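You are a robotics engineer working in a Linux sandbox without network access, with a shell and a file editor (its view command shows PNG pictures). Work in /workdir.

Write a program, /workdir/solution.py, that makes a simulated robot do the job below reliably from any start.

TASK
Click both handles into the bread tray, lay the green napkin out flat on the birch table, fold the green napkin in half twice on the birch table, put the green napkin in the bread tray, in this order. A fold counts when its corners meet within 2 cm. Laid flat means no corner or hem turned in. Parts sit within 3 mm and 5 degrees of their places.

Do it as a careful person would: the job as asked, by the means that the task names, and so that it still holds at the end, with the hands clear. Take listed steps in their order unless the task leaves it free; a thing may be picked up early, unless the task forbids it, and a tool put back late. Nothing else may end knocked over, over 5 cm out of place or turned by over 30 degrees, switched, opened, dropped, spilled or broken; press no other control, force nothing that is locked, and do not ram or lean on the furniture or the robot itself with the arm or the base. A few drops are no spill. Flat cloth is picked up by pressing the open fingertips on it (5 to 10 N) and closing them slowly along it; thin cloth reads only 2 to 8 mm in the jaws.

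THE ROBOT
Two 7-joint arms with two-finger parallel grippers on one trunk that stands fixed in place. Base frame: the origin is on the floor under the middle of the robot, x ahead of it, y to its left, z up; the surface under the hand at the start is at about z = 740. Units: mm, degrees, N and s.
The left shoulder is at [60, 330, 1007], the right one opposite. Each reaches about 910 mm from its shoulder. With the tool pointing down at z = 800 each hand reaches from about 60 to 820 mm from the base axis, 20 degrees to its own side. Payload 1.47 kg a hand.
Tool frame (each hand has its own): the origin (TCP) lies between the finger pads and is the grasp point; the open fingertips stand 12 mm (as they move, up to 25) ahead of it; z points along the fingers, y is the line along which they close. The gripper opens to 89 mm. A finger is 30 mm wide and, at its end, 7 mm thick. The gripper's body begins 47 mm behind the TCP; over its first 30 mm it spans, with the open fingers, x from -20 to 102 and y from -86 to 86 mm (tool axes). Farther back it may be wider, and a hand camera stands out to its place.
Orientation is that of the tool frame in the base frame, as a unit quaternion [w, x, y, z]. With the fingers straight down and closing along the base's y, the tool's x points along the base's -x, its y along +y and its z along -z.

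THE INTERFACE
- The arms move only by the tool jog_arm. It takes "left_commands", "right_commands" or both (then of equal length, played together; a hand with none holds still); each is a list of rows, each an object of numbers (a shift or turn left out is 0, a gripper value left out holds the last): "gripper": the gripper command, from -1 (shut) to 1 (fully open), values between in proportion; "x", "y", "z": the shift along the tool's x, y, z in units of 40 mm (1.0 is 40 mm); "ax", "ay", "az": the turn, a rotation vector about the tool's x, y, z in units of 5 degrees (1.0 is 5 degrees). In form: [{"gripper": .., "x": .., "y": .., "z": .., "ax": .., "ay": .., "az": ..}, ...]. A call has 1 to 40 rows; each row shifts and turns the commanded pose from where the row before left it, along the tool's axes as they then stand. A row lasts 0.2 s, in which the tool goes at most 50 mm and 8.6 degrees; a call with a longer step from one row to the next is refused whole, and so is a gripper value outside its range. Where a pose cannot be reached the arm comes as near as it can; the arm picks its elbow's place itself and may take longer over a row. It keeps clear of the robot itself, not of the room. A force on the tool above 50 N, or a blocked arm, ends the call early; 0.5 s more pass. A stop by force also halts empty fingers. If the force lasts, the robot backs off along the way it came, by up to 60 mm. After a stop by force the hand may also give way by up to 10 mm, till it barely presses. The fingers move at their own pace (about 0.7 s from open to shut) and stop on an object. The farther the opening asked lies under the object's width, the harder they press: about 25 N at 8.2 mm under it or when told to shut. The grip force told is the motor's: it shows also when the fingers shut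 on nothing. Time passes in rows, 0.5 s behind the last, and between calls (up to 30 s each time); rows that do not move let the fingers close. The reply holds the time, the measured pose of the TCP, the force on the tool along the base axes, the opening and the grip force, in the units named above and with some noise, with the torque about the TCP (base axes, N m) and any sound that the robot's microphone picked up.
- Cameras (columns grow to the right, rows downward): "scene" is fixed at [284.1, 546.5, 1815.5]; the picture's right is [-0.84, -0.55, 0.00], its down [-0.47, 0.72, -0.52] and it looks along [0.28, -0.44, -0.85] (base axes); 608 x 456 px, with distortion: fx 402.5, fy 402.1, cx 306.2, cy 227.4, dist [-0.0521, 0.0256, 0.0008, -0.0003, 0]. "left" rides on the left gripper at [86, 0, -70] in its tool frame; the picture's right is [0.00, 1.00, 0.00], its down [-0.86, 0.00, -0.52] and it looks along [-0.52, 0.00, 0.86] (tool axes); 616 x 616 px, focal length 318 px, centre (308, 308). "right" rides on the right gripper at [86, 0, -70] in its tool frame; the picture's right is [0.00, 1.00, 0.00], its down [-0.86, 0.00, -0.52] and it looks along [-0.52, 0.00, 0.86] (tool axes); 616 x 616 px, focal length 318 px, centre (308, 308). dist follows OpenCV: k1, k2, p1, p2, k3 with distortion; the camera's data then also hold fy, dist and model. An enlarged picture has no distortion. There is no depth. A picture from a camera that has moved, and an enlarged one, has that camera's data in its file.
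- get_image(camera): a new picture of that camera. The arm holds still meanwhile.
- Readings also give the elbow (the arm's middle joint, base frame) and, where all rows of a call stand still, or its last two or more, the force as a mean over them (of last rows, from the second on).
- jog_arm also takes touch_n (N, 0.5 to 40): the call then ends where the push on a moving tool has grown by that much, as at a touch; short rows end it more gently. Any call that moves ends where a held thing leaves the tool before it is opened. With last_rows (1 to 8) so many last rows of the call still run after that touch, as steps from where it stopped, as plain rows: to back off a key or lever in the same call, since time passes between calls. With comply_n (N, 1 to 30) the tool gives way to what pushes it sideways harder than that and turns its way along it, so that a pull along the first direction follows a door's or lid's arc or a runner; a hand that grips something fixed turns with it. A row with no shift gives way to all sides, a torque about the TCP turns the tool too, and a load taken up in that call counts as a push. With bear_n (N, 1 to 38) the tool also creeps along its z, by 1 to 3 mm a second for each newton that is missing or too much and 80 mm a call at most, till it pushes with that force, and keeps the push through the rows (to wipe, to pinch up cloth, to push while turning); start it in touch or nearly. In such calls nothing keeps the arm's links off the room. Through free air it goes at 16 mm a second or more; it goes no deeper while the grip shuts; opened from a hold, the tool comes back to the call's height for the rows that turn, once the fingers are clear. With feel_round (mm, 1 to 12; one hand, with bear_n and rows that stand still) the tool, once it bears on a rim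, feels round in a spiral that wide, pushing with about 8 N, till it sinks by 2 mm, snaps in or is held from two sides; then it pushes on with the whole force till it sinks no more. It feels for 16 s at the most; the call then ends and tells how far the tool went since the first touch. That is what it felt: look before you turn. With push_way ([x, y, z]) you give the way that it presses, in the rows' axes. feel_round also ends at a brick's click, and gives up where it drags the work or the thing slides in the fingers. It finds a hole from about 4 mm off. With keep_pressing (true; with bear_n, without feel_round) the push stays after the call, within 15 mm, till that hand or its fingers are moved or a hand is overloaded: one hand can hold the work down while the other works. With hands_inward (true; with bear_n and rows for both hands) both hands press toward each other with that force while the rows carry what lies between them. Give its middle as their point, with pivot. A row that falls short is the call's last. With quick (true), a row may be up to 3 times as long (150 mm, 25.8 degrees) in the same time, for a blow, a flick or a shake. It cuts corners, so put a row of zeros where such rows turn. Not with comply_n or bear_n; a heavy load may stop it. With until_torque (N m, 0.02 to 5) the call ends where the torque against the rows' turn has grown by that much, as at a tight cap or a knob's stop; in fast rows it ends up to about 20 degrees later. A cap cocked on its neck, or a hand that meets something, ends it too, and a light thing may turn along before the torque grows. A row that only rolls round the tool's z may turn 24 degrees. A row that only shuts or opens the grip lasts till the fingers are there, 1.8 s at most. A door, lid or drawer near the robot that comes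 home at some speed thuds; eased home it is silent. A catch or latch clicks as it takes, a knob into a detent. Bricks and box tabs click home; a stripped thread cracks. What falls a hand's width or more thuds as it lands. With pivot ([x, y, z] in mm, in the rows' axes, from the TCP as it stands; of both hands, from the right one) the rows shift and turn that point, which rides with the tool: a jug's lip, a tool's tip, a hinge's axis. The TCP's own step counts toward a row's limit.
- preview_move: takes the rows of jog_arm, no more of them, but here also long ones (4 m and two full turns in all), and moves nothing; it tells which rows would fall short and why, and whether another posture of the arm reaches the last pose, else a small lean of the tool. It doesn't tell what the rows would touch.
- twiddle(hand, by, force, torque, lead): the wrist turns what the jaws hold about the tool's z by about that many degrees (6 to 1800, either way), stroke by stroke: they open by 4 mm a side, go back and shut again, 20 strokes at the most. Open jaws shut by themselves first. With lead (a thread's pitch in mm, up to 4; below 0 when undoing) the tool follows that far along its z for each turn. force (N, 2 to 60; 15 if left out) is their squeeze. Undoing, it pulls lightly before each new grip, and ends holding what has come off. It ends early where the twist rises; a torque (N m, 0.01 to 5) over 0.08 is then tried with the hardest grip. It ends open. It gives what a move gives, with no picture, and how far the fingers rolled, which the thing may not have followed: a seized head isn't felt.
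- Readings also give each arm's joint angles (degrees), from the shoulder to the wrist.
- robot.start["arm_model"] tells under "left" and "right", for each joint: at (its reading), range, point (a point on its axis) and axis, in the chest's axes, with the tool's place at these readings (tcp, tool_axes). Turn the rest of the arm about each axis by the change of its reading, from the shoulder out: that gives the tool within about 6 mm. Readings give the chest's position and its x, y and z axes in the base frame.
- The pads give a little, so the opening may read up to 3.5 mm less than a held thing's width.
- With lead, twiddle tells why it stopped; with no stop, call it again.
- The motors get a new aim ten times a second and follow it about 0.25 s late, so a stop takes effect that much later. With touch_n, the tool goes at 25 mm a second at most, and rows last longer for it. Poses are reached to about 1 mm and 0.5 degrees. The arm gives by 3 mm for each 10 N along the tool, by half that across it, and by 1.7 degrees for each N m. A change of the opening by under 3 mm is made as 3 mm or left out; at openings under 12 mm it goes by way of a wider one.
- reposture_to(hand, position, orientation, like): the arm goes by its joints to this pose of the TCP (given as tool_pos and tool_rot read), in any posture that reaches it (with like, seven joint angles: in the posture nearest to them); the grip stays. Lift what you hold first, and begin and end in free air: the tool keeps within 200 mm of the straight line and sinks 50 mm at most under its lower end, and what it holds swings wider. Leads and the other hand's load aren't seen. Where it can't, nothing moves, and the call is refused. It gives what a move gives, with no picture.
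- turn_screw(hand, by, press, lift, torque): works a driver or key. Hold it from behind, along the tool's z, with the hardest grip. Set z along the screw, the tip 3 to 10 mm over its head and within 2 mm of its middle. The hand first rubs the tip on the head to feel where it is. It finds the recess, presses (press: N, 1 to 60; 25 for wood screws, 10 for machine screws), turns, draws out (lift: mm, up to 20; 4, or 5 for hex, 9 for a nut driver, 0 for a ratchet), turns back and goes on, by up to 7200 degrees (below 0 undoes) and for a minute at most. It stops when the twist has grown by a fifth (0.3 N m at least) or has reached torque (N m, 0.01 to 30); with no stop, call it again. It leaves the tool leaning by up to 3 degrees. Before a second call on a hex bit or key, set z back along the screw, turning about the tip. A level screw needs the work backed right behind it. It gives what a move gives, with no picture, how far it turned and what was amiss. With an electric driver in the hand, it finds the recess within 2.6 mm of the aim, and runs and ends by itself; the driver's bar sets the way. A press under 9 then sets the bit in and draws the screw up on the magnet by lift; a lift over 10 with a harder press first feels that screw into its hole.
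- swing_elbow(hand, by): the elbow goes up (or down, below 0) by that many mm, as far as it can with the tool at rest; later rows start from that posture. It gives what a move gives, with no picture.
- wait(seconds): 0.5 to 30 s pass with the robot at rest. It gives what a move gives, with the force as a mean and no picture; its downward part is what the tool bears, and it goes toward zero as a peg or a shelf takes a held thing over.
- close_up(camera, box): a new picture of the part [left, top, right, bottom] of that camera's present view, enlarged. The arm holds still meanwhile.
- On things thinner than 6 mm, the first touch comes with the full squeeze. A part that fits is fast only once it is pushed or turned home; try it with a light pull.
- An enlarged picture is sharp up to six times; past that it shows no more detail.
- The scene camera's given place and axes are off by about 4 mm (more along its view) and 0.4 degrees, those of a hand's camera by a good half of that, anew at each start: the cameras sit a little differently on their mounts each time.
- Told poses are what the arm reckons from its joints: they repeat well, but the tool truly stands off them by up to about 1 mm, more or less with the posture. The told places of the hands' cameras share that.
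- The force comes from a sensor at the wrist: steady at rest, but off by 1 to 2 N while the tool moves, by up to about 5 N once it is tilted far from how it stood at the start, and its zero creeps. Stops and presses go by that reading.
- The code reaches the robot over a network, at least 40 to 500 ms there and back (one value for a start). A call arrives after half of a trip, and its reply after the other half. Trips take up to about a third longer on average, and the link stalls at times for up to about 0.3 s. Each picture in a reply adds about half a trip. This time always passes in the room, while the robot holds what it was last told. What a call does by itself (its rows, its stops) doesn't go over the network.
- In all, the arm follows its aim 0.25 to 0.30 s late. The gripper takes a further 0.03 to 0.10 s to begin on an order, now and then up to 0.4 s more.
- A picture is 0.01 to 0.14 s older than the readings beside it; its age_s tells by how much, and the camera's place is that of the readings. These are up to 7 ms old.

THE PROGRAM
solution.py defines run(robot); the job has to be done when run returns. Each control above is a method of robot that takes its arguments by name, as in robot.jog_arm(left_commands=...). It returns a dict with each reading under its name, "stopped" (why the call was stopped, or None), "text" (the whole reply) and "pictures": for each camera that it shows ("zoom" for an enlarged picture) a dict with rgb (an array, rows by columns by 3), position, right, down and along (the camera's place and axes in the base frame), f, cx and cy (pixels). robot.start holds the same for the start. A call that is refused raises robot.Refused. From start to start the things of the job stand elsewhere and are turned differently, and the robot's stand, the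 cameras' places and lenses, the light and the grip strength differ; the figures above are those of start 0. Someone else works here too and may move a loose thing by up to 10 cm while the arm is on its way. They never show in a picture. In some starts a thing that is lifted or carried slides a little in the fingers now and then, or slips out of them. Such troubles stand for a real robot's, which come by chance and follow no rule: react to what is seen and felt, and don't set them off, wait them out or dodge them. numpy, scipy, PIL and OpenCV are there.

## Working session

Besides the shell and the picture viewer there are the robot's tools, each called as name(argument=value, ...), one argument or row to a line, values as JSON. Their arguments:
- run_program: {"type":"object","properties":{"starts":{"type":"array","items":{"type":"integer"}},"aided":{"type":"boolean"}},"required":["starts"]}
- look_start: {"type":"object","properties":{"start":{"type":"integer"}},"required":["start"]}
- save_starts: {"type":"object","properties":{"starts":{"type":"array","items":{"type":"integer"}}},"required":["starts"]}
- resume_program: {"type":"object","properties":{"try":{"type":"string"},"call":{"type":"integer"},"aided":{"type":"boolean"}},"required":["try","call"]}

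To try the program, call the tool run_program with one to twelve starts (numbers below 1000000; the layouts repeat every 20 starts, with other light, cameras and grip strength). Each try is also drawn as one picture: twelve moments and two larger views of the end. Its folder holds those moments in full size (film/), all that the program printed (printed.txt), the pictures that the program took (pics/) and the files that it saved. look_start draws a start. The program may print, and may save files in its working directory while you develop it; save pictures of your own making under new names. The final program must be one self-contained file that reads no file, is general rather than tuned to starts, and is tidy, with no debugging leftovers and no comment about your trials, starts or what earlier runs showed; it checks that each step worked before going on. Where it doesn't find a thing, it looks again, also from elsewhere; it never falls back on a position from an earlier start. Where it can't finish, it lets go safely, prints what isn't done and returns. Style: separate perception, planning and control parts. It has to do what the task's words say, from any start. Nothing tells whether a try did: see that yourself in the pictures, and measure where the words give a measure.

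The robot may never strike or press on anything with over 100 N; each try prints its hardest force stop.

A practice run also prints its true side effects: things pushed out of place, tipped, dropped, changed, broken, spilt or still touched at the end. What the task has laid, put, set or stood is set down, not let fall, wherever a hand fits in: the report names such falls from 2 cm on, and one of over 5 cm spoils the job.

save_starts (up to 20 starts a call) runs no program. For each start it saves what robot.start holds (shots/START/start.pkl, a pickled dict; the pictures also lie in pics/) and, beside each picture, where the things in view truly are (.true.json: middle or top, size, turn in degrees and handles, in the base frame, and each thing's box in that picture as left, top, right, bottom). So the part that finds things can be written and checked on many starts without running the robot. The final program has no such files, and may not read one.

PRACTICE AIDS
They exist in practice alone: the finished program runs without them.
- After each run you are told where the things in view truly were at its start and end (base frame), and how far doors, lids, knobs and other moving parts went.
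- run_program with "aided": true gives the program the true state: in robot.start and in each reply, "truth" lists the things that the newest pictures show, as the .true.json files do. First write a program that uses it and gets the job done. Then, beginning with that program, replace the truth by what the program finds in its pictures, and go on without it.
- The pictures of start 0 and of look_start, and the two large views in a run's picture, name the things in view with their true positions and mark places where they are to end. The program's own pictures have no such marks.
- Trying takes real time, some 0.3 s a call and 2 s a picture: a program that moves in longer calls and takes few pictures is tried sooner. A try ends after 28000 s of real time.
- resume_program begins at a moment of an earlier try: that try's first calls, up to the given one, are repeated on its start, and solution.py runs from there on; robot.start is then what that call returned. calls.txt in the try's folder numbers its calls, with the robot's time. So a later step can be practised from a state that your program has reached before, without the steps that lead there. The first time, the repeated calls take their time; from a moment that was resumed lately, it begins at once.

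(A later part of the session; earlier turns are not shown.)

run_program(
  starts=[20,21,22,23,24,25,26,27,29,35,38,39],
  aided=true,
)

```text
start 20: the program ran to its end; ended at 656 s after 338 calls; force stops 0; side effects: none; picture: runs/070_start20/film.png
truly, at the start (base frame, mm): bread tray middle [411.0, -391.0, 756.0], turned -92.0 degrees; brass handle middle [626.0, -457.0, 779.0], turned 175.0 degrees; brass handle middle [636.0, -337.0, 779.0], turned 175.0 degrees; green napkin middle [487.0, 274.0, 763.0], its own corners [[402.0, 223.0, 741.0], [449.0, 339.0, 741.0], [429.0, 309.0, 795.0], [592.0, 179.0, 741.0]], 22% lying open; birch table top [646.0, -330.0, 740.0], turned -90.0 degrees; bread tray top [411.0, -391.0, 748.0], turned -92.0 degrees
truly, at the end (base frame, mm): bread tray middle [411.0, -391.0, 756.0], turned -92.0 degrees; brass handle middle [415.0, -263.0, 785.0], turned 88.0 degrees; brass handle middle [407.0, -520.0, 785.0], turned -92.0 degrees; green napkin middle [421.0, -396.0, 751.0], its own corners [[341.0, -479.0, 749.0], [328.0, -472.0, 749.0], [323.0, -470.0, 758.0], [356.0, -463.0, 767.0]], 26% lying open; birch table top [646.0, -330.0, 740.0], turned -90.0 degrees; bread tray top [411.0, -391.0, 748.0], turned -92.0 degrees; handle block middle [563.0, -418.0, 773.0], turned -112.0 degrees
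real 1890 s; ! flat t=494 ! fold1 True t=540 [[6,6,-7]] [[6,-6,0]] ! fold2 True t=599 32 [[2,-7,0],[-7,-2,5],[19,12,17]] ! put True t=653 35 [[-13,7,0],[-18,9,9],[15,16,18]]

start 21: the program ran to its end; ended at 497 s after 240 calls; force stops 0; side effects: none; picture: runs/070_start21/film.png
truly, at the start (base frame, mm): bread tray middle [364.0, -325.0, 756.0], turned -89.0 degrees; brass handle middle [565.0, -394.0, 779.0], turned 179.0 degrees; brass handle middle [568.0, -274.0, 779.0], turned 179.0 degrees; green napkin middle [505.0, 382.0, 761.0], its own corners [[407.0, 346.0, 741.0], [475.0, 445.0, 744.0], [465.0, 454.0, 743.0], [597.0, 286.0, 741.0]], 24% lying open; birch table top [596.0, -280.0, 740.0], turned -90.0 degrees; bread tray top [364.0, -325.0, 748.0], turned -89.0 degrees; handle block middle [566.0, -334.0, 753.0], turned -91.0 degrees
truly, at the end (base frame, mm): bread tray middle [364.0, -325.0, 756.0], turned -88.0 degrees; brass handle middle [368.0, -454.0, 785.0], turned -88.0 degrees; brass handle middle [361.0, -197.0, 785.0], turned -89.0 degrees; green napkin middle [385.0, -324.0, 752.0], its own corners [[284.0, -399.0, 754.0], [307.0, -399.0, 749.0], [307.0, -403.0, 749.0], [277.0, -384.0, 749.0]], 26% lying open; bread tray top [364.0, -325.0, 748.0], turned -88.0 degrees; handle block middle [566.0, -334.0, 753.0], turned -92.0 degrees
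real 2278 s; ! flat t=324 ! fold1 True t=373 [[-7,1,0]] [[-3,4,-2]] ! fold2 True t=423 24 [[21,4,-10],[15,5,-10],[13,2,-9]] ! put True t=495 36 [[23,0,-5],[23,-4,-5],[-7,15,-5]]

start 22: the program ran to its end; ended at 381 s after 188 calls; force stops 0; side effects: none; picture: runs/070_start22/film.png
truly, at the start (base frame, mm): bread tray middle [408.0, -388.0, 756.0], turned -95.0 degrees; brass handle middle [631.0, -459.0, 779.0], turned -175.0 degrees; brass handle middle [620.0, -339.0, 779.0], turned -175.0 degrees; green napkin middle [501.0, 321.0, 761.0], its own corners [[408.0, 286.0, 741.0], [465.0, 387.0, 741.0], [472.0, 339.0, 752.0], [552.0, 218.0, 741.0]], 21% lying open; birch table top [646.0, -330.0, 740.0], turned -90.0 degrees; bread tray top [408.0, -388.0, 748.0], turned -95.0 degrees
truly, at the end (base frame, mm): bread tray middle [409.0, -388.0, 756.0], turned -95.0 degrees; brass handle middle [398.0, -516.0, 785.0], turned -95.0 degrees; brass handle middle [420.0, -260.0, 785.0], turned -94.0 degrees; green napkin middle [422.0, -394.0, 752.0], its own corners [[338.0, -475.0, 749.0], [331.0, -469.0, 749.0], [318.0, -461.0, 749.0], [336.0, -459.0, 754.0]], 26% lying open; birch table top [646.0, -330.0, 740.0], turned -90.0 degrees; bread tray top [409.0, -388.0, 748.0], turned -95.0 degrees; handle block middle [625.0, -399.0, 753.0], turned -85.0 degrees
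real 1553 s; ! flat t=213 ! fold1 True t=263 [[2,8,-9]] [[3,-10,-1]] ! fold2 True t=323 22 [[6,-11,0],[-7,-7,0],[10,6,5]] ! put True t=378 24 [[-7,6,0],[-20,14,0],[-2,16,5]]

start 23: the program ran to its end; ended at 120 s after 66 calls; force stops 0; side effects: none; picture: runs/070_start23/film.png
truly, at the start (base frame, mm): bread tray middle [419.0, -475.0, 756.0], turned -86.0 degrees; brass handle middle [644.0, -544.0, 779.0], turned -173.0 degrees; brass handle middle [630.0, -425.0, 779.0], turned -173.0 degrees; green napkin middle [584.0, 226.0, 761.0], its own corners [[503.0, 154.0, 741.0], [540.0, 271.0, 742.0], [533.0, 302.0, 764.0], [720.0, 163.0, 741.0]], 23% lying open; birch table top [646.0, -430.0, 740.0], turned -90.0 degrees; bread tray top [419.0, -475.0, 748.0], turned -86.0 degrees
truly, at the end (base frame, mm): bread tray middle [419.0, -475.0, 756.0], turned -86.0 degrees; brass handle middle [427.0, -603.0, 785.0], turned -86.0 degrees; brass handle middle [630.0, -425.0, 779.0], turned -173.0 degrees; green napkin middle [584.0, 226.0, 761.0], its own corners [[503.0, 154.0, 741.0], [540.0, 271.0, 742.0], [533.0, 302.0, 764.0], [720.0, 163.0, 741.0]], 23% lying open; birch table top [646.0, -430.0, 740.0], turned -90.0 degrees; bread tray top [419.0, -475.0, 748.0], turned -86.0 degrees; handle block middle [637.0, -484.0, 753.0], turned -83.0 degrees
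real 208 s;

start 24: the program ran to its end; ended at 416 s after 189 calls; force stops 0; side effects: none; picture: runs/070_start24/film.png
truly, at the start (base frame, mm): bread tray middle [387.0, -450.0, 756.0], turned -91.0 degrees; brass handle middle [566.0, -495.0, 779.0], turned -180.0 degrees; brass handle middle [566.0, -375.0, 779.0], turned -180.0 degrees; green napkin middle [505.0, 253.0, 759.0], its own corners [[422.0, 191.0, 741.0], [448.0, 275.0, 740.0], [449.0, 277.0, 776.0], [655.0, 212.0, 741.0]], 26% lying open; birch table top [596.0, -380.0, 740.0], turned -90.0 degrees; bread tray top [387.0, -450.0, 748.0], turned -91.0 degrees; handle block middle [566.0, -435.0, 753.0], turned -90.0 degrees
truly, at the end (base frame, mm): bread tray middle [388.0, -450.0, 756.0], turned -91.0 degrees; brass handle middle [387.0, -578.0, 785.0], turned -91.0 degrees; brass handle middle [389.0, -321.0, 785.0], turned -90.0 degrees; green napkin middle [395.0, -455.0, 751.0], its own corners [[307.0, -529.0, 749.0], [311.0, -522.0, 768.0], [302.0, -525.0, 750.0], [303.0, -537.0, 751.0]], 26% lying open; birch table top [596.0, -380.0, 740.0], turned -90.0 degrees; bread tray top [388.0, -450.0, 748.0], turned -91.0 degrees; handle block middle [566.0, -435.0, 753.0], turned -90.0 degrees
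real 1626 s; ! flat t=224 ! fold1 True t=287 [[-6,-9,14]] [[-1,-1,3]] ! fold2 True t=336 21 [[4,8,18],[-5,3,1],[-2,-2,1]] ! put True t=412 24 [[4,7,19],[-5,4,1],[-4,-8,2]]

start 25: the program ran to its end; ended at 611 s after 287 calls; force stops 0; side effects: none; picture: runs/070_start25/film.png
truly, at the start (base frame, mm): bread tray middle [371.0, -448.0, 756.0], turned -88.0 degrees; brass handle middle [566.0, -495.0, 779.0], turned -180.0 degrees; brass handle middle [566.0, -375.0, 779.0], turned -180.0 degrees; green napkin middle [489.0, 204.0, 760.0], its own corners [[395.0, 158.0, 741.0], [465.0, 267.0, 741.0], [457.0, 260.0, 755.0], [620.0, 93.0, 741.0]], 26% lying open; birch table top [596.0, -380.0, 740.0], turned -90.0 degrees; bread tray top [371.0, -448.0, 748.0], turned -88.0 degrees; handle block middle [566.0, -435.0, 753.0], turned -90.0 degrees
truly, at the end (base frame, mm): bread tray middle [372.0, -448.0, 756.0], turned -88.0 degrees; brass handle middle [378.0, -576.0, 785.0], turned 92.0 degrees; brass handle middle [367.0, -319.0, 785.0], turned -87.0 degrees; green napkin middle [379.0, 29.0, 744.0], its own corners [[289.0, -58.0, 741.0], [413.0, 72.0, 750.0], [280.0, -50.0, 755.0], [293.0, -59.0, 747.0]], 27% lying open; birch table top [596.0, -380.0, 740.0], turned -90.0 degrees; bread tray top [372.0, -448.0, 748.0], turned -88.0 degrees; handle block middle [566.0, -435.0, 753.0], turned -91.0 degrees
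real 1565 s; ! flat t=508 ! fold1 True t=561 [[-4,-31,1]] [[11,6,13]] ! fold2 False t=607 [] [[-9,8,14],[13,-9,-8]]

start 26: the program ran to its end; ended at 406 s after 213 calls; force stops 0; side effects: none; picture: runs/070_start26/film.png
truly, at the start (base frame, mm): bread tray middle [365.0, -438.0, 756.0], turned -87.0 degrees; brass handle middle [558.0, -503.0, 779.0], turned -179.0 degrees; brass handle middle [555.0, -383.0, 779.0], turned -179.0 degrees; green napkin middle [496.0, 260.0, 759.0], its own corners [[384.0, 226.0, 741.0], [466.0, 333.0, 742.0], [448.0, 347.0, 757.0], [534.0, 135.0, 741.0]], 22% lying open; birch table top [596.0, -380.0, 740.0], turned -90.0 degrees; bread tray top [365.0, -438.0, 748.0], turned -87.0 degrees
truly, at the end (base frame, mm): bread tray middle [365.0, -438.0, 756.0], turned -87.0 degrees; brass handle middle [373.0, -567.0, 785.0], turned -87.0 degrees; brass handle middle [358.0, -310.0, 785.0], turned -87.0 degrees; green napkin middle [380.0, -441.0, 751.0], its own corners [[284.0, -521.0, 752.0], [288.0, -509.0, 760.0], [290.0, -513.0, 758.0], [302.0, -526.0, 749.0]], 26% lying open; birch table top [596.0, -380.0, 740.0], turned -90.0 degrees; bread tray top [365.0, -438.0, 748.0], turned -87.0 degrees; handle block middle [557.0, -443.0, 753.0], turned -89.0 degrees
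real 1731 s; ! flat t=217 ! fold1 True t=258 [[5,-12,-5]] [[7,0,-9]] ! fold2 True t=344 14 [[4,10,9],[4,5,9],[10,2,-1]] ! put True t=403 25 [[4,12,8],[6,8,6],[18,-5,-3]]

start 27: the program ran to its end; ended at 110 s after 66 calls; force stops 0; side effects: none; picture: runs/070_start27/film.png
truly, at the start (base frame, mm): bread tray middle [359.0, -350.0, 756.0], turned -84.0 degrees; brass handle middle [586.0, -410.0, 779.0], turned -167.0 degrees; brass handle middle [559.0, -293.0, 779.0], turned -167.0 degrees; green napkin middle [513.0, 373.0, 761.0], its own corners [[432.0, 320.0, 741.0], [472.0, 429.0, 742.0], [465.0, 409.0, 775.0], [659.0, 320.0, 744.0]], 22% lying open; birch table top [596.0, -280.0, 740.0], turned -90.0 degrees; bread tray top [359.0, -350.0, 748.0], turned -84.0 degrees; handle block middle [573.0, -351.0, 753.0], turned -77.0 degrees
truly, at the end (base frame, mm): bread tray middle [359.0, -350.0, 756.0], turned -84.0 degrees; brass handle middle [373.0, -478.0, 785.0], turned -84.0 degrees; brass handle middle [559.0, -293.0, 779.0], turned -167.0 degrees; green napkin middle [513.0, 373.0, 761.0], its own corners [[432.0, 320.0, 741.0], [472.0, 429.0, 742.0], [465.0, 409.0, 775.0], [659.0, 320.0, 744.0]], 22% lying open; birch table top [596.0, -280.0, 740.0], turned -90.0 degrees; bread tray top [359.0, -350.0, 748.0], turned -84.0 degrees; handle block middle [573.0, -351.0, 753.0], turned -77.0 degrees
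real 203 s;

start 29: the program ran to its end; ended at 373 s after 188 calls; force stops 0; side effects: none; picture: runs/070_start29/film.png
truly, at the start (base frame, mm): bread tray middle [356.0, -317.0, 756.0], turned -96.0 degrees; brass handle middle [582.0, -409.0, 779.0], turned -175.0 degrees; brass handle middle [571.0, -289.0, 779.0], turned -175.0 degrees; green napkin middle [470.0, 330.0, 760.0], its own corners [[381.0, 290.0, 741.0], [422.0, 406.0, 741.0], [448.0, 357.0, 774.0], [529.0, 254.0, 741.0]], 23% lying open; birch table top [596.0, -280.0, 740.0], turned -90.0 degrees; bread tray top [356.0, -317.0, 748.0], turned -96.0 degrees; handle block middle [576.0, -349.0, 753.0], turned -85.0 degrees
truly, at the end (base frame, mm): bread tray middle [356.0, -317.0, 756.0], turned -96.0 degrees; brass handle middle [342.0, -444.0, 785.0], turned -96.0 degrees; brass handle middle [370.0, -189.0, 785.0], turned -96.0 degrees; green napkin middle [376.0, -325.0, 753.0], its own corners [[269.0, -411.0, 749.0], [295.0, -391.0, 759.0], [306.0, -413.0, 749.0], [295.0, -407.0, 751.0]], 27% lying open; birch table top [596.0, -280.0, 740.0], turned -90.0 degrees; bread tray top [356.0, -317.0, 748.0], turned -96.0 degrees; handle block middle [578.0, -349.0, 753.0], turned -85.0 degrees
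real 1577 s; ! flat t=215 ! fold1 True t=262 [[-2,4,11]] [[6,18,-6]] ! fold2 True t=312 39 [[31,20,12],[23,-1,0],[21,-1,1]] ! put True t=370 37 [[26,20,10],[37,-2,0],[26,4,2]]

start 35: the program ran to its end; ended at 522 s after 239 calls; force stops 0; side effects: none; picture: runs/070_start35/film.png
truly, at the start (base frame, mm): bread tray middle [423.0, -367.0, 756.0], turned -95.0 degrees; brass handle middle [616.0, -445.0, 779.0], turned -180.0 degrees; brass handle middle [616.0, -325.0, 779.0], turned -180.0 degrees; green napkin middle [587.0, 259.0, 761.0], its own corners [[494.0, 196.0, 745.0], [552.0, 322.0, 742.0], [536.0, 308.0, 752.0], [733.0, 166.0, 741.0]], 23% lying open; birch table top [646.0, -330.0, 740.0], turned -90.0 degrees; bread tray top [423.0, -367.0, 748.0], turned -95.0 degrees; handle block middle [616.0, -385.0, 753.0], turned -90.0 degrees
truly, at the end (base frame, mm): bread tray middle [423.0, -367.0, 756.0], turned -95.0 degrees; brass handle middle [413.0, -495.0, 785.0], turned -95.0 degrees; brass handle middle [434.0, -239.0, 785.0], turned -95.0 degrees; green napkin middle [440.0, -379.0, 752.0], its own corners [[344.0, -459.0, 750.0], [366.0, -449.0, 754.0], [369.0, -467.0, 749.0], [354.0, -461.0, 751.0]], 26% lying open; birch table top [646.0, -330.0, 740.0], turned -90.0 degrees; bread tray top [423.0, -367.0, 748.0], turned -95.0 degrees; handle block middle [616.0, -384.0, 753.0], turned -91.0 degrees
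real 2230 s; ! flat t=348 ! fold1 True t=400 [[8,-5,6]] [[5,10,-8]] ! fold2 True t=455 27 [[15,15,5],[14,-6,0],[20,-11,7]] ! put True t=518 26 [[22,10,4],[25,-8,-1],[10,-2,1]]

start 38: the program ran to its end; ended at 392 s after 194 calls; force stops 1, the hardest at 50 N; side effects: none; picture: runs/070_start38/film.png
truly, at the start (base frame, mm): bread tray middle [364.0, -324.0, 756.0], turned -97.0 degrees; brass handle middle [571.0, -401.0, 779.0], turned -175.0 degrees; brass handle middle [560.0, -282.0, 779.0], turned -175.0 degrees; green napkin middle [512.0, 380.0, 760.0], its own corners [[423.0, 340.0, 741.0], [460.0, 446.0, 741.0], [473.0, 418.0, 768.0], [614.0, 276.0, 741.0]], 22% lying open; birch table top [596.0, -280.0, 740.0], turned -90.0 degrees; bread tray top [364.0, -324.0, 748.0], turned -97.0 degrees; handle block middle [566.0, -342.0, 753.0], turned -85.0 degrees
truly, at the end (base frame, mm): bread tray middle [365.0, -324.0, 756.0], turned -97.0 degrees; brass handle middle [349.0, -452.0, 785.0], turned -98.0 degrees; brass handle middle [382.0, -197.0, 785.0], turned -97.0 degrees; green napkin middle [371.0, -322.0, 751.0], its own corners [[279.0, -397.0, 749.0], [289.0, -400.0, 749.0], [293.0, -408.0, 757.0], [277.0, -395.0, 762.0]], 26% lying open; bread tray top [365.0, -324.0, 748.0], turned -97.0 degrees; handle block middle [565.0, -342.0, 753.0], turned -85.0 degrees
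real 1544 s; ! flat t=217 ! fold1 True t=263 [[4,1,2]] [[-1,-3,-2]] ! fold2 True t=320 13 [[-3,-1,-1],[-3,5,9],[-7,-2,11]] ! put True t=388 21 [[10,-3,0],[14,-11,8],[-2,2,13]]

start 39: the program ran to its end; ended at 572 s after 264 calls; force stops 0; side effects: none; picture: runs/070_start39/film.png
truly, at the start (base frame, mm): bread tray middle [417.0, -389.0, 756.0], turned -97.0 degrees; brass handle middle [621.0, -461.0, 779.0], turned 175.0 degrees; brass handle middle [631.0, -342.0, 779.0], turned 175.0 degrees; green napkin middle [526.0, 321.0, 759.0], its own corners [[419.0, 288.0, 741.0], [490.0, 393.0, 741.0], [490.0, 378.0, 756.0], [661.0, 205.0, 741.0]], 26% lying open; birch table top [646.0, -330.0, 740.0], turned -90.0 degrees; bread tray top [417.0, -389.0, 748.0], turned -97.0 degrees; handle block middle [626.0, -401.0, 753.0], turned -95.0 degrees
truly, at the end (base frame, mm): bread tray middle [417.0, -389.0, 756.0], turned -97.0 degrees; brass handle middle [401.0, -516.0, 785.0], turned -97.0 degrees; brass handle middle [433.0, -261.0, 785.0], turned -97.0 degrees; green napkin middle [426.0, -396.0, 752.0], its own corners [[329.0, -463.0, 764.0], [343.0, -476.0, 758.0], [335.0, -459.0, 749.0], [341.0, -470.0, 761.0]], 26% lying open; birch table top [646.0, -330.0, 740.0], turned -90.0 degrees; bread tray top [417.0, -389.0, 748.0], turned -97.0 degrees; handle block middle [626.0, -401.0, 753.0], turned -94.0 degrees
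real 2605 s; ! flat t=363 ! fold1 True t=418 [[-7,-9,-14]] [[1,5,-7]] ! fold2 True t=507 16 [[11,0,-12],[6,-2,-14],[12,2,-1]] ! put True t=569 21 [[14,-13,-6],[6,4,-15],[12,-7,-3]]
```

```bash
cd /workdir; for s in 23 27; do echo == $s; grep -v '^    #' runs/070_start$s/log.txt | tail -12; grep '^    #' runs/070_start$s/log.txt | tail -14 | cut -c1-170; done; wc -l parts/*.py
```

```text
== 23
> did fetch_standing False t=37
> did fetch_standing True t=52
> held [-1.7  0.5 -2.7] tip [-0.9 -1.3 56.2] miss 0.26
> socket [ 430.1 -603.5  774. ]
> did insert True t=71
> did fetch_standing False t=77
> did fetch_standing False t=84
> did fetch_standing False t=90
> did fetch_standing False t=98
> did fetch_standing False t=106
> did fetch_standing False t=114
Not done: click both handles into the tray, lay the napkin out flat, fold the napkin in half twice, put the napkin in the tray (a handle does not click in).
    #41 t=71.0 jog_arm  | r [430.2, -604.2, 880.2, 183.0, -0.2, 0.3] F[0.1, 0.0, 0.0] M[0.0, 0.02, -0.01] g0.0/21 T [[503,154,741],[540,271,742],[533,302,764],[720,163,74
    #42 t=73.0 jog_arm  | r [413.9, -409.9, 1109.9, 180.0, 15.1, -0.2] F[0.1, -0.3, -0.3] M[0.03, 0.0, 0.0] g88.8/0 T [[503,154,741],[540,271,742],[533,302,764],[720,163,
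    #44 t=77.1 jog_arm  | r [591.0, -443.1, 881.7, 96.5, -0.3, 0.1] F[-0.2, 0.0, -0.1] M[-0.01, -0.03, 0.0] g29.5/0 T [[503,154,741],[540,271,742],[533,302,764],[720,163,
    #46 t=81.0 jog_arm  | r [415.2, -409.9, 1108.9, 180.0, 15.1, 0.1] F[-0.1, 0.1, 0.1] M[-0.02, 0.0, -0.01] g88.8/0 T [[503,154,741],[540,271,742],[533,302,764],[720,163
    #48 t=84.3 jog_arm  | r [590.0, -445.6, 880.6, 96.3, -0.5, -0.2] F[0.0, -0.3, 0.8] M[0.03, 0.0, 0.0] g29.5/0 T [[503,154,741],[540,271,742],[533,302,764],[720,163,741
    #50 t=87.4 jog_arm  | r [413.9, -411.1, 1109.9, 180.2, 15.1, -0.1] F[-0.2, -0.1, -0.5] M[0.01, -0.04, 0.01] g88.3/0 T [[503,154,741],[540,271,742],[533,302,764],[720,
    #52 t=90.8 jog_arm  | r [591.2, -443.4, 881.4, 96.5, -0.3, 0.3] F[-0.2, 0.3, 0.1] M[-0.04, -0.04, 0.0] g30.4/0 T [[503,154,741],[540,271,742],[533,302,764],[720,163,7
    #54 t=93.9 jog_arm  | r [413.5, -409.7, 1109.3, 180.1, 15.1, -0.2] F[-0.2, -0.2, -0.2] M[0.01, -0.03, -0.01] g88.8/0 T [[503,154,741],[540,271,742],[533,302,764],[720
    #56 t=98.0 jog_arm  | r [589.3, -444.6, 882.2, 96.5, -0.1, -0.1] F[-0.2, 0.2, 0.0] M[-0.03, -0.03, -0.01] g29.5/0 T [[503,154,741],[540,271,742],[533,302,764],[720,16
    #58 t=101.8 jog_arm  | r [416.0, -410.3, 1109.3, 180.0, 14.9, 0.0] F[-0.3, 0.1, 0.2] M[-0.01, -0.03, -0.01] g88.3/0 T [[503,154,741],[540,271,742],[533,302,764],[720,
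    #60 t=106.0 jog_arm  | r [589.5, -445.6, 882.4, 96.6, -0.2, -0.1] F[-0.4, 0.1, 0.0] M[-0.02, -0.06, -0.01] g30.4/0 T [[503,154,741],[540,271,742],[533,302,764],[720,1
    #62 t=109.8 jog_arm  | r [415.5, -409.2, 1108.8, 179.8, 14.9, 0.3] F[-0.2, 0.2, 0.1] M[-0.04, -0.02, -0.01] g88.8/0 T [[503,154,741],[540,271,742],[533,302,764],[720,
    #64 t=114.0 jog_arm  | r [589.7, -445.1, 883.2, 96.5, -0.2, -0.6] F[-0.2, 0.0, 0.1] M[-0.01, -0.02, -0.01] g29.5/0 T [[503,154,741],[540,271,742],[533,302,764],[720,1
    #66 t=120.2 jog_arm  | l [379.7, 380.3, 1020.9, 169.9, -0.0, -0.2] F[-0.1, 0.4, -0.6] M[-0.05, -0.01, 0.01] g88.8/0 | r [379.5, -329.6, 1018.9, 190.1, 0.1, 0.2] F[0.0
== 27
> held [-2.6  0.1  3.1] tip [-1.7 -2.3 62. ] miss 0.26
> socket [ 373.6 -477.1  767.7]
> did insert True t=54
> did fetch_standing False t=60
> did fetch_standing False t=66
> did fetch_standing False t=72
> did fetch_standing False t=79
> did fetch_standing False t=85
> did fetch_standing False t=91
> did fetch_standing False t=98
> did fetch_standing False t=104
Not done: click both handles into the tray, lay the napkin out flat, fold the napkin in half twice, put the napkin in the tray (a handle does not click in).
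    #40 t=66.4 jog_arm  | r [520.3, -318.9, 877.5, 102.9, 0.9, -0.3] F[0.5, 0.5, 0.7] M[-0.06, 0.07, 0.01] g29.6/0 T [[432,320,741],[472,429,742],[465,409,775],[659,320,7
    #42 t=69.3 jog_arm  | r [414.6, -409.2, 1110.8, 180.2, 14.9, -0.1] F[-0.2, 0.6, 0.4] M[-0.04, 0.01, -0.01] g88.9/0 T [[432,320,741],[472,429,742],[465,409,775],[659,3
    #44 t=72.8 jog_arm  | r [521.4, -318.3, 878.3, 103.0, 0.2, -0.3] F[-0.2, 0.5, 0.5] M[-0.08, -0.01, -0.01] g29.9/0 T [[432,320,741],[472,429,742],[465,409,775],[659,32
    #46 t=75.8 jog_arm  | r [413.8, -410.1, 1110.1, 180.3, 15.1, 0.0] F[-0.1, 0.4, 0.4] M[-0.02, 0.01, -0.01] g88.9/0 T [[432,320,741],[472,429,742],[465,409,775],[659,32
    #48 t=79.2 jog_arm  | r [521.8, -318.3, 879.2, 102.3, 0.2, -0.7] F[0.3, 0.3, 0.3] M[-0.06, 0.03, 0.0] g30.4/0 T [[432,320,741],[472,429,742],[465,409,775],[659,320,74
    #50 t=82.2 jog_arm  | r [415.8, -411.6, 1110.4, 180.2, 15.1, -0.1] F[0.1, 0.3, 0.5] M[-0.03, 0.02, 0.0] g88.9/0 T [[432,320,741],[472,429,742],[465,409,775],[659,320,
    #52 t=85.7 jog_arm  | r [519.6, -316.0, 878.5, 103.4, 0.2, -0.1] F[0.2, 0.3, -0.1] M[-0.05, 0.03, 0.0] g29.6/0 T [[432,320,741],[472,429,742],[465,409,775],[659,320,7
    #54 t=88.6 jog_arm  | r [414.5, -411.2, 1109.5, 180.2, 15.1, 0.1] F[-0.1, 0.4, 0.1] M[-0.02, 0.0, 0.01] g88.4/0 T [[432,320,741],[472,429,742],[465,409,775],[659,320,
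    #56 t=91.9 jog_arm  | r [522.5, -317.8, 879.7, 102.9, 0.6, -0.6] F[-0.1, 0.6, 0.5] M[-0.08, -0.04, 0.0] g29.9/0 T [[432,320,741],[472,429,742],[465,409,775],[659,320,
    #58 t=94.8 jog_arm  | r [413.7, -411.1, 1109.7, 180.1, 15.1, 0.1] F[0.2, 0.7, 0.3] M[-0.07, 0.06, -0.02] g88.9/0 T [[432,320,741],[472,429,742],[465,409,775],[659,320
    #60 t=98.2 jog_arm  | r [520.3, -318.4, 878.4, 102.9, 0.3, -0.9] F[0.0, 0.5, 0.2] M[-0.07, 0.0, 0.01] g29.6/0 T [[432,320,741],[472,429,742],[465,409,775],[659,320,74
    #62 t=101.1 jog_arm  | r [415.0, -410.4, 1109.4, 180.1, 15.1, 0.1] F[0.2, 0.5, 0.3] M[-0.04, 0.06, -0.01] g88.4/0 T [[432,320,741],[472,429,742],[465,409,775],[659,32
    #64 t=104.3 jog_arm  | r [521.1, -318.2, 879.6, 102.6, 0.4, -0.9] F[-0.1, 0.4, 0.6] M[-0.06, -0.01, 0.01] g30.4/0 T [[432,320,741],[472,429,742],[465,409,775],[659,32
    #66 t=109.9 jog_arm  | l [379.5, 378.9, 1019.9, 170.4, 0.2, -0.2] F[-0.2, 0.0, -0.1] M[0.0, -0.02, 0.02] g88.9/0 | r [378.5, -331.1, 1019.5, 190.0, 0.3, 0.3] F[0.2, 0
  106 parts/00_head.py
  152 parts/10_see.py
  231 parts/11_see_parts.py
   87 parts/12_see_cloth.py
   94 parts/20_plan.py
  278 parts/21_plan_cloth.py
  113 parts/30_ctl.py
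  109 parts/31_ctl_cloth.py
    4 parts/39_job.py
  261 parts/40_handles.py
  312 parts/50_napkin.py
 1747 total
```

```bash
cd /workdir; cat parts/39_job.py parts/40_handles.py
```

```text
# ----------------------------------------------------------------- the job

PARK = {"right": pose([380, -330], 1020, 190), "left": pose([380, 380], 1020, 170)}

TRAY_VIEWS = [(480., -410.), (430., -520.), (430., -280.), (520., -680.), (560., -120.), (680., -410.)]
NUDGES = [(0, 0), (0, 0), (-1.2, 0), (1.2, 0), (0, 1.2), (0, -1.2), (-2.4, 0), (2.4, 0)]


class HandleJob:
    """Takes each handle from the block, or from where it fell, and clicks it into the tray."""

    hand = "right"

    def __init__(self, arms):
        self.arms = arms
        self.tray = None
        self.open_ends = [-1, 1]

    def run(self):
        for _ in range(12):
            if self.fetch() and self.insert(self.open_ends[0]):
                self.open_ends.pop(0)
            if not self.open_ends:
                return
        raise Trouble("a handle does not click in")

    def overview(self, xy, opening=None):
        self.arms.move({self.hand: viewing_pose(self.hand, xy, 460., 180.)}, opening=opening)
        picture = self.arms.picture(self.hand)
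        self.tray = find_tray(picture, xy) or self.tray
        return picture

    def tray_now(self):
        """The tray as its holes showed it, unless it has been moved since."""
        known = self.tray
        for xy in [known.middle + [70, 0], *TRAY_VIEWS]:
            self.overview(xy, FULL_OPENING)
            if self.tray is not known:
                break
        if distance(self.tray.middle, known.middle) < 22 and angle_between(self.tray.along, known.along) < 4:
            self.tray = known
        return self.tray

    def holds(self, hand):
        return 3. < self.arms.gap(hand) < 14.

    def is_fitted(self, picture, patch):
        middle = patch_place(picture, patch, RIM + 30)
        return any(distance(middle, self.tray.socket(end)) < 30 for end in (-1, 1) if end not in self.open_ends)

    def fetch(self):
        """Get a handle into the fingers, pegs down."""
        for xy in TRAY_VIEWS:
            picture = self.overview(xy, FULL_OPENING)
            patches = [p for p in brass_patches(picture) if self.tray and not self.is_fitted(picture, p)]
            standing = [seated_in(picture, patch, BLOCK_TOP) for patch in patches]
            for patch, handle in zip(patches, standing):
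                if handle is None and patch.sum() > 250:
                    return self.fetch_loose(patch_place(picture, patch, TABLE + 15))
            if any(standing):
                return self.fetch_standing(min(filter(None, standing), key=lambda handle: handle.bar[1]))
        raise Trouble("the tray or a handle is nowhere to be seen")

    def fetch_standing(self, handle):
        """Have a close look at a handle in the block, and draw it out."""
        arms, hand = self.arms, self.hand
        grip = bar_grip(handle, easy_yaw(hand, handle.bar) - 60)
        aside = 45 * left_of(direction(grip[3])) - 15 * direction(grip[3])
        arms.move({hand: grip + [*aside, 75, 0, 0, 0]}, opening=30)
        handle = fit_handle([view_near(arms.picture(hand), handle, 10.)], handle, (20, 20, 3), (2, 2, 10),
                            scales=(2., .5))
        upright = seated_handle(handle.bar, BLOCK_TOP, heading(handle.axes[:, 0]))
        return handle.miss < .8 and self.draw_out(bar_grip(upright, grip[3]))

    def take_bar(self, grip):
        """Shut the fingers on the bar of an upright handle."""
        arms, hand = self.arms, self.hand
        arms.move({hand: backed_off(grip, 40)}, opening=30)
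        if arms.move({hand: grip}, step=10, rest=1, touch_n=8):
            arms.move({hand: backed_off(grip, 70)})
            return False
        arms.grip([hand], [0, 0])
        return True

    def draw_out(self, grip):
        """Grip an upright handle and lift it till its pegs are clear."""
        arms, hand = self.arms, self.hand
        if not self.take_bar(grip):
            return False
        arms.move({hand: backed_off(grip, 28)}, step=10)
        arms.move({hand: pose(grip, max(arms.pose(hand)[2], RIM + PEG_TIP + 22), grip[3])}, step=20)
        return self.holds(hand)

    def insert(self, end):
        """Carry the held handle to an end wall, put its pegs in and press it home."""
        arms, hand = self.arms, self.hand
        for nudge in NUDGES:
            seat, bar = self.aim_at_socket(end)
            if not self.holds(hand):
                return False
            if seat is None:
                continue
            clicks, seat = arms.clicks, seat + [*nudge, 0, 0, 0, 0]
            arms.move({hand: seat + [0, 0, 26, 0, 0, 0]}, step=20, rest=2)
            arms.move({hand: seat + [0, 0, 26, 0, 0, 0]}, rest=1)
            arms.move({hand: seat + [0, 0, 3, 0, 0, 0]}, step=3, touch_n=4)
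            if not self.holds(hand) or arms.pose(hand)[2] < seat[2] + 11:
                return self.press_home(bar, seat[3], clicks)
            arms.move({hand: seat + [0, 0, 36, 0, 0, 0]}, step=15)
        self.lay_down(hand, self.spare_spot(), arms.pose(hand)[3], 25.)
        return False

    def aim_at_socket(self, end):
        """Look at the held handle and the holes together; gives the seating pose and the bar's place in it."""
        arms, hand = self.arms, self.hand
        across = -left_of(self.tray.along)
        beside = self.tray.socket(end) - 35 * end * self.tray.along - 12 * across
        height = max(RIM + PEG_TIP + 26, min(arms.pose(hand)[2], 890))
        look = pose(beside, height, nearest_turn(heading(across), 180, 180))
        arms.move({hand: [pose(arms.pose(hand), height, arms.pose(hand)[3]), look]}, step=36, rest=2)
        if not self.holds(hand):
            return None, None
        tcp, axes = arms.place(hand), arms.axes(hand)
        holes = [[*(self.tray.socket(end) + side * 70 * across), RIM] for side in (1, -1)]
        wanted = arms.picture(hand).pixels([*Handle(tcp, axes, WHOLE_HANDLE).corners(), *holes])
        picture = arms.close_up(hand, wanted, 25)
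        handle, socket = held_handle(picture, tcp, axes), find_socket(picture, self.tray.socket(end), across)
        if socket is None:
            self.overview(self.tray.middle + [90, 0])
            return None, None
        middle, across = socket
        self.tray = Tray(middle[:2] - end * SOCKET_OFFSET * left_of(across), left_of(across))
        if handle.miss > 1.:
            return None, None
        return seating_pose(tcp, axes, handle, middle, across, look[3]), middle[:2]

    def press_home(self, bar, yaw, clicks):
        """Let go, and push on the bar with the shut fingertips till the pegs snap in."""
        arms, hand = self.arms, self.hand
        arms.grip([hand], [24])
        for along in (0, 18, -18):
            top = pose(bar + along * direction(yaw), RIM + COLLAR + 4 + FINGERTIP, yaw)
            arms.move({hand: pose(arms.pose(hand), top[2] + 16, yaw)}, step=20)
            arms.move({hand: top + [0, 0, 14, 0, 0, 0]}, opening=0, rest=2)
            arms.move({hand: top - [0, 0, 3, 0, 0, 0]}, step=4, touch_n=4)
            stands = abs(arms.pose(hand)[2] - top[2]) < 12
            for force in (18, 33):
                if stands and arms.clicks == clicks:
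                    arms.jog({hand: [{}] * 9}, bear_n=force)
            if arms.clicks > clicks or not stands:
                break
        arms.move({hand: arms.shifted(hand, z=50)}, step=20)
        return arms.clicks > clicks or stands and self.is_fast(pose(bar, RIM + COLLAR, yaw))

    def is_fast(self, grip):
        """Try a handle in the tray with a light pull."""
        arms, hand = self.arms, self.hand
        if not self.take_bar(grip):
            return False
        held = arms.pose(hand)
        fast = self.holds(hand) and arms.move({hand: backed_off(held, 8)}, step=1.5, touch_n=2.) and self.holds(hand)
        arms.move({hand: held}, step=3)
        arms.grip([hand], [30])
        arms.move({hand: backed_off(held, 70)})
        return bool(fast)

    def spare_spot(self):
        """A place on the table, beside the tray, that both hands reach."""
        return np.array([440., max(self.tray.middle[1] + 270., -110.)])

    def lay_down(self, hand, spot, yaw, lean=0.):
        """Lower the held handle till it touches the table, and let go."""
        arms = self.arms
        slant = lean * left_of(direction(yaw))
        arms.move({hand: [pose(spot, max(arms.pose(hand)[2], 860), yaw), pose(spot, 830, yaw, slant)]}, step=30, turn=6)
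        arms.move({hand: pose(spot, 760, yaw, slant)}, step=4, touch_n=3)
        arms.grip([hand], [26])
        arms.move({hand: backed_off(arms.pose(hand), 90)})

    def survey_loose(self, hand, xy):
        """The pose of the handle that lies near a place, seen from two sides."""
        views = []
        for side in (-1, 1):
            self.arms.move({hand: viewing_pose(hand, xy + side * 50 * left_of(outward(hand, xy)), 250.)},
                           opening=FULL_OPENING)
            picture = self.arms.picture(hand)
            places = [(distance(patch_place(picture, patch, TABLE + 15), xy), k, patch)
                      for k, patch in enumerate(brass_patches(picture)) if patch.sum() > 300]
            if not places or min(places)[0] > 70:
                return None
            views.append(BrassView(picture, [min(places)[2]]))
        handle = loose_handle(views)
        return handle if handle.miss < 2.5 else None

    def fetch_loose(self, xy):
        """Pick up a fallen handle; the left hand turns it upright for the right one."""
        arms, spot = self.arms, self.spare_spot()
        handle = self.survey_loose(self.hand, xy)
        if handle is None:
            return False
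        if handle.tilt < 35:
            return self.draw_out(bar_grip(handle, easy_yaw(self.hand, xy)))
        if distance(xy, spot) > 70 and not self.shift_lying(handle, spot):
            return False
        arms.move({self.hand: PARK[self.hand]})
        handle = self.survey_loose("left", spot)
        taken = handle is not None and self.hand_over(handle, spot)
        arms.move({"left": arms.shifted("left", y=60, z=30)}, opening=40)
        arms.move({"left": PARK["left"]})
        return taken

    def nip(self, hand, point, yaw):
        """Take a lying rod between the fingertips."""
        arms = self.arms
        arms.move({hand: [pose(point, 900, yaw), pose(point, point[2] + 75, yaw)]}, opening=24)
        arms.move({hand: pose(point, point[2] + 10, yaw)}, step=4, touch_n=4)
        if arms.pose(hand)[2] < point[2] + FINGERTIP + 2:
            arms.grip([hand], [0, 0])
        arms.move({hand: pose(point, 860, yaw)}, step=15)
        return self.holds(hand)

    def shift_lying(self, handle, spot):
        """Lay a lying handle down where both hands reach it, its pegs to the left."""
        hand = self.hand
        turn, easy = nearest_turn(90 - heading(handle.axes[:, 2]), 0), easy_yaw(hand, spot)
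        middle = (easy_yaw(hand, handle.bar) + easy - turn) / 2
        for extra in (0, 180):
            for point, line in lying_grips(handle):
                yaw = nearest_turn(nearest_turn(heading(line) + 90, middle, 180) + extra, easy_yaw(hand, point))
                if self.nip(hand, point, yaw):
                    self.lay_down(hand, spot, np.clip(yaw + turn, easy - 150, easy + 150))
                    return True
        return False

    def hand_over(self, handle, spot):
        """The left hand lifts the handle by a leg and holds it upright for the right hand."""
        arms, hand = self.arms, self.hand
        yaw = nearest_turn(heading(handle.axes[:, 2]) + 180, easy_yaw("left", spot))
        point, _ = max(lying_grips(handle)[1:], key=lambda grip: (handle.bar - grip[0])[:2] @ left_of(direction(yaw)))
        if not self.nip("left", point, yaw):
            return False
        lying = arms.axes("left")
        arms.move({"left": [pose(spot, 930, 270), pose(spot, 940, 270, (0, -90))]}, step=30, turn=6)
        swing = arms.axes("left") @ lying.T
        bar = arms.place("left") + swing @ (handle.bar - point - [0, 0, 20])
        guess = Handle(bar, swing @ handle.axes, WHOLE_HANDLE)
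        above = pose(guess.bar[:2] + [0, -45], guess.bar[2] + 85, 180)
        arms.move({hand: [pose([380, -250], above[2], 180), above]}, opening=60)
        if not self.holds("left"):
            return False
        handle = fit_handle([view_near(arms.picture(hand), guess, 20.)], guess, (10, 10, 10), (15, 15, 15))
        grip = bar_grip(handle, 180., -4.)
        arms.move({hand: backed_off(grip, 45)}, opening=26)
        arms.move({hand: grip}, step=8, rest=1, touch_n=5)
        arms.grip([hand], [0, 0])
        if not self.holds(hand):
            arms.move({hand: backed_off(grip, 60)}, opening=26)
            arms.move({hand: PARK[hand]})
            self.lay_down("left", spot, 270)
            return False
        arms.grip(["left"], [26])
        arms.move({"left": backed_off(arms.pose("left"), 50)}, step=20)
        return True
```

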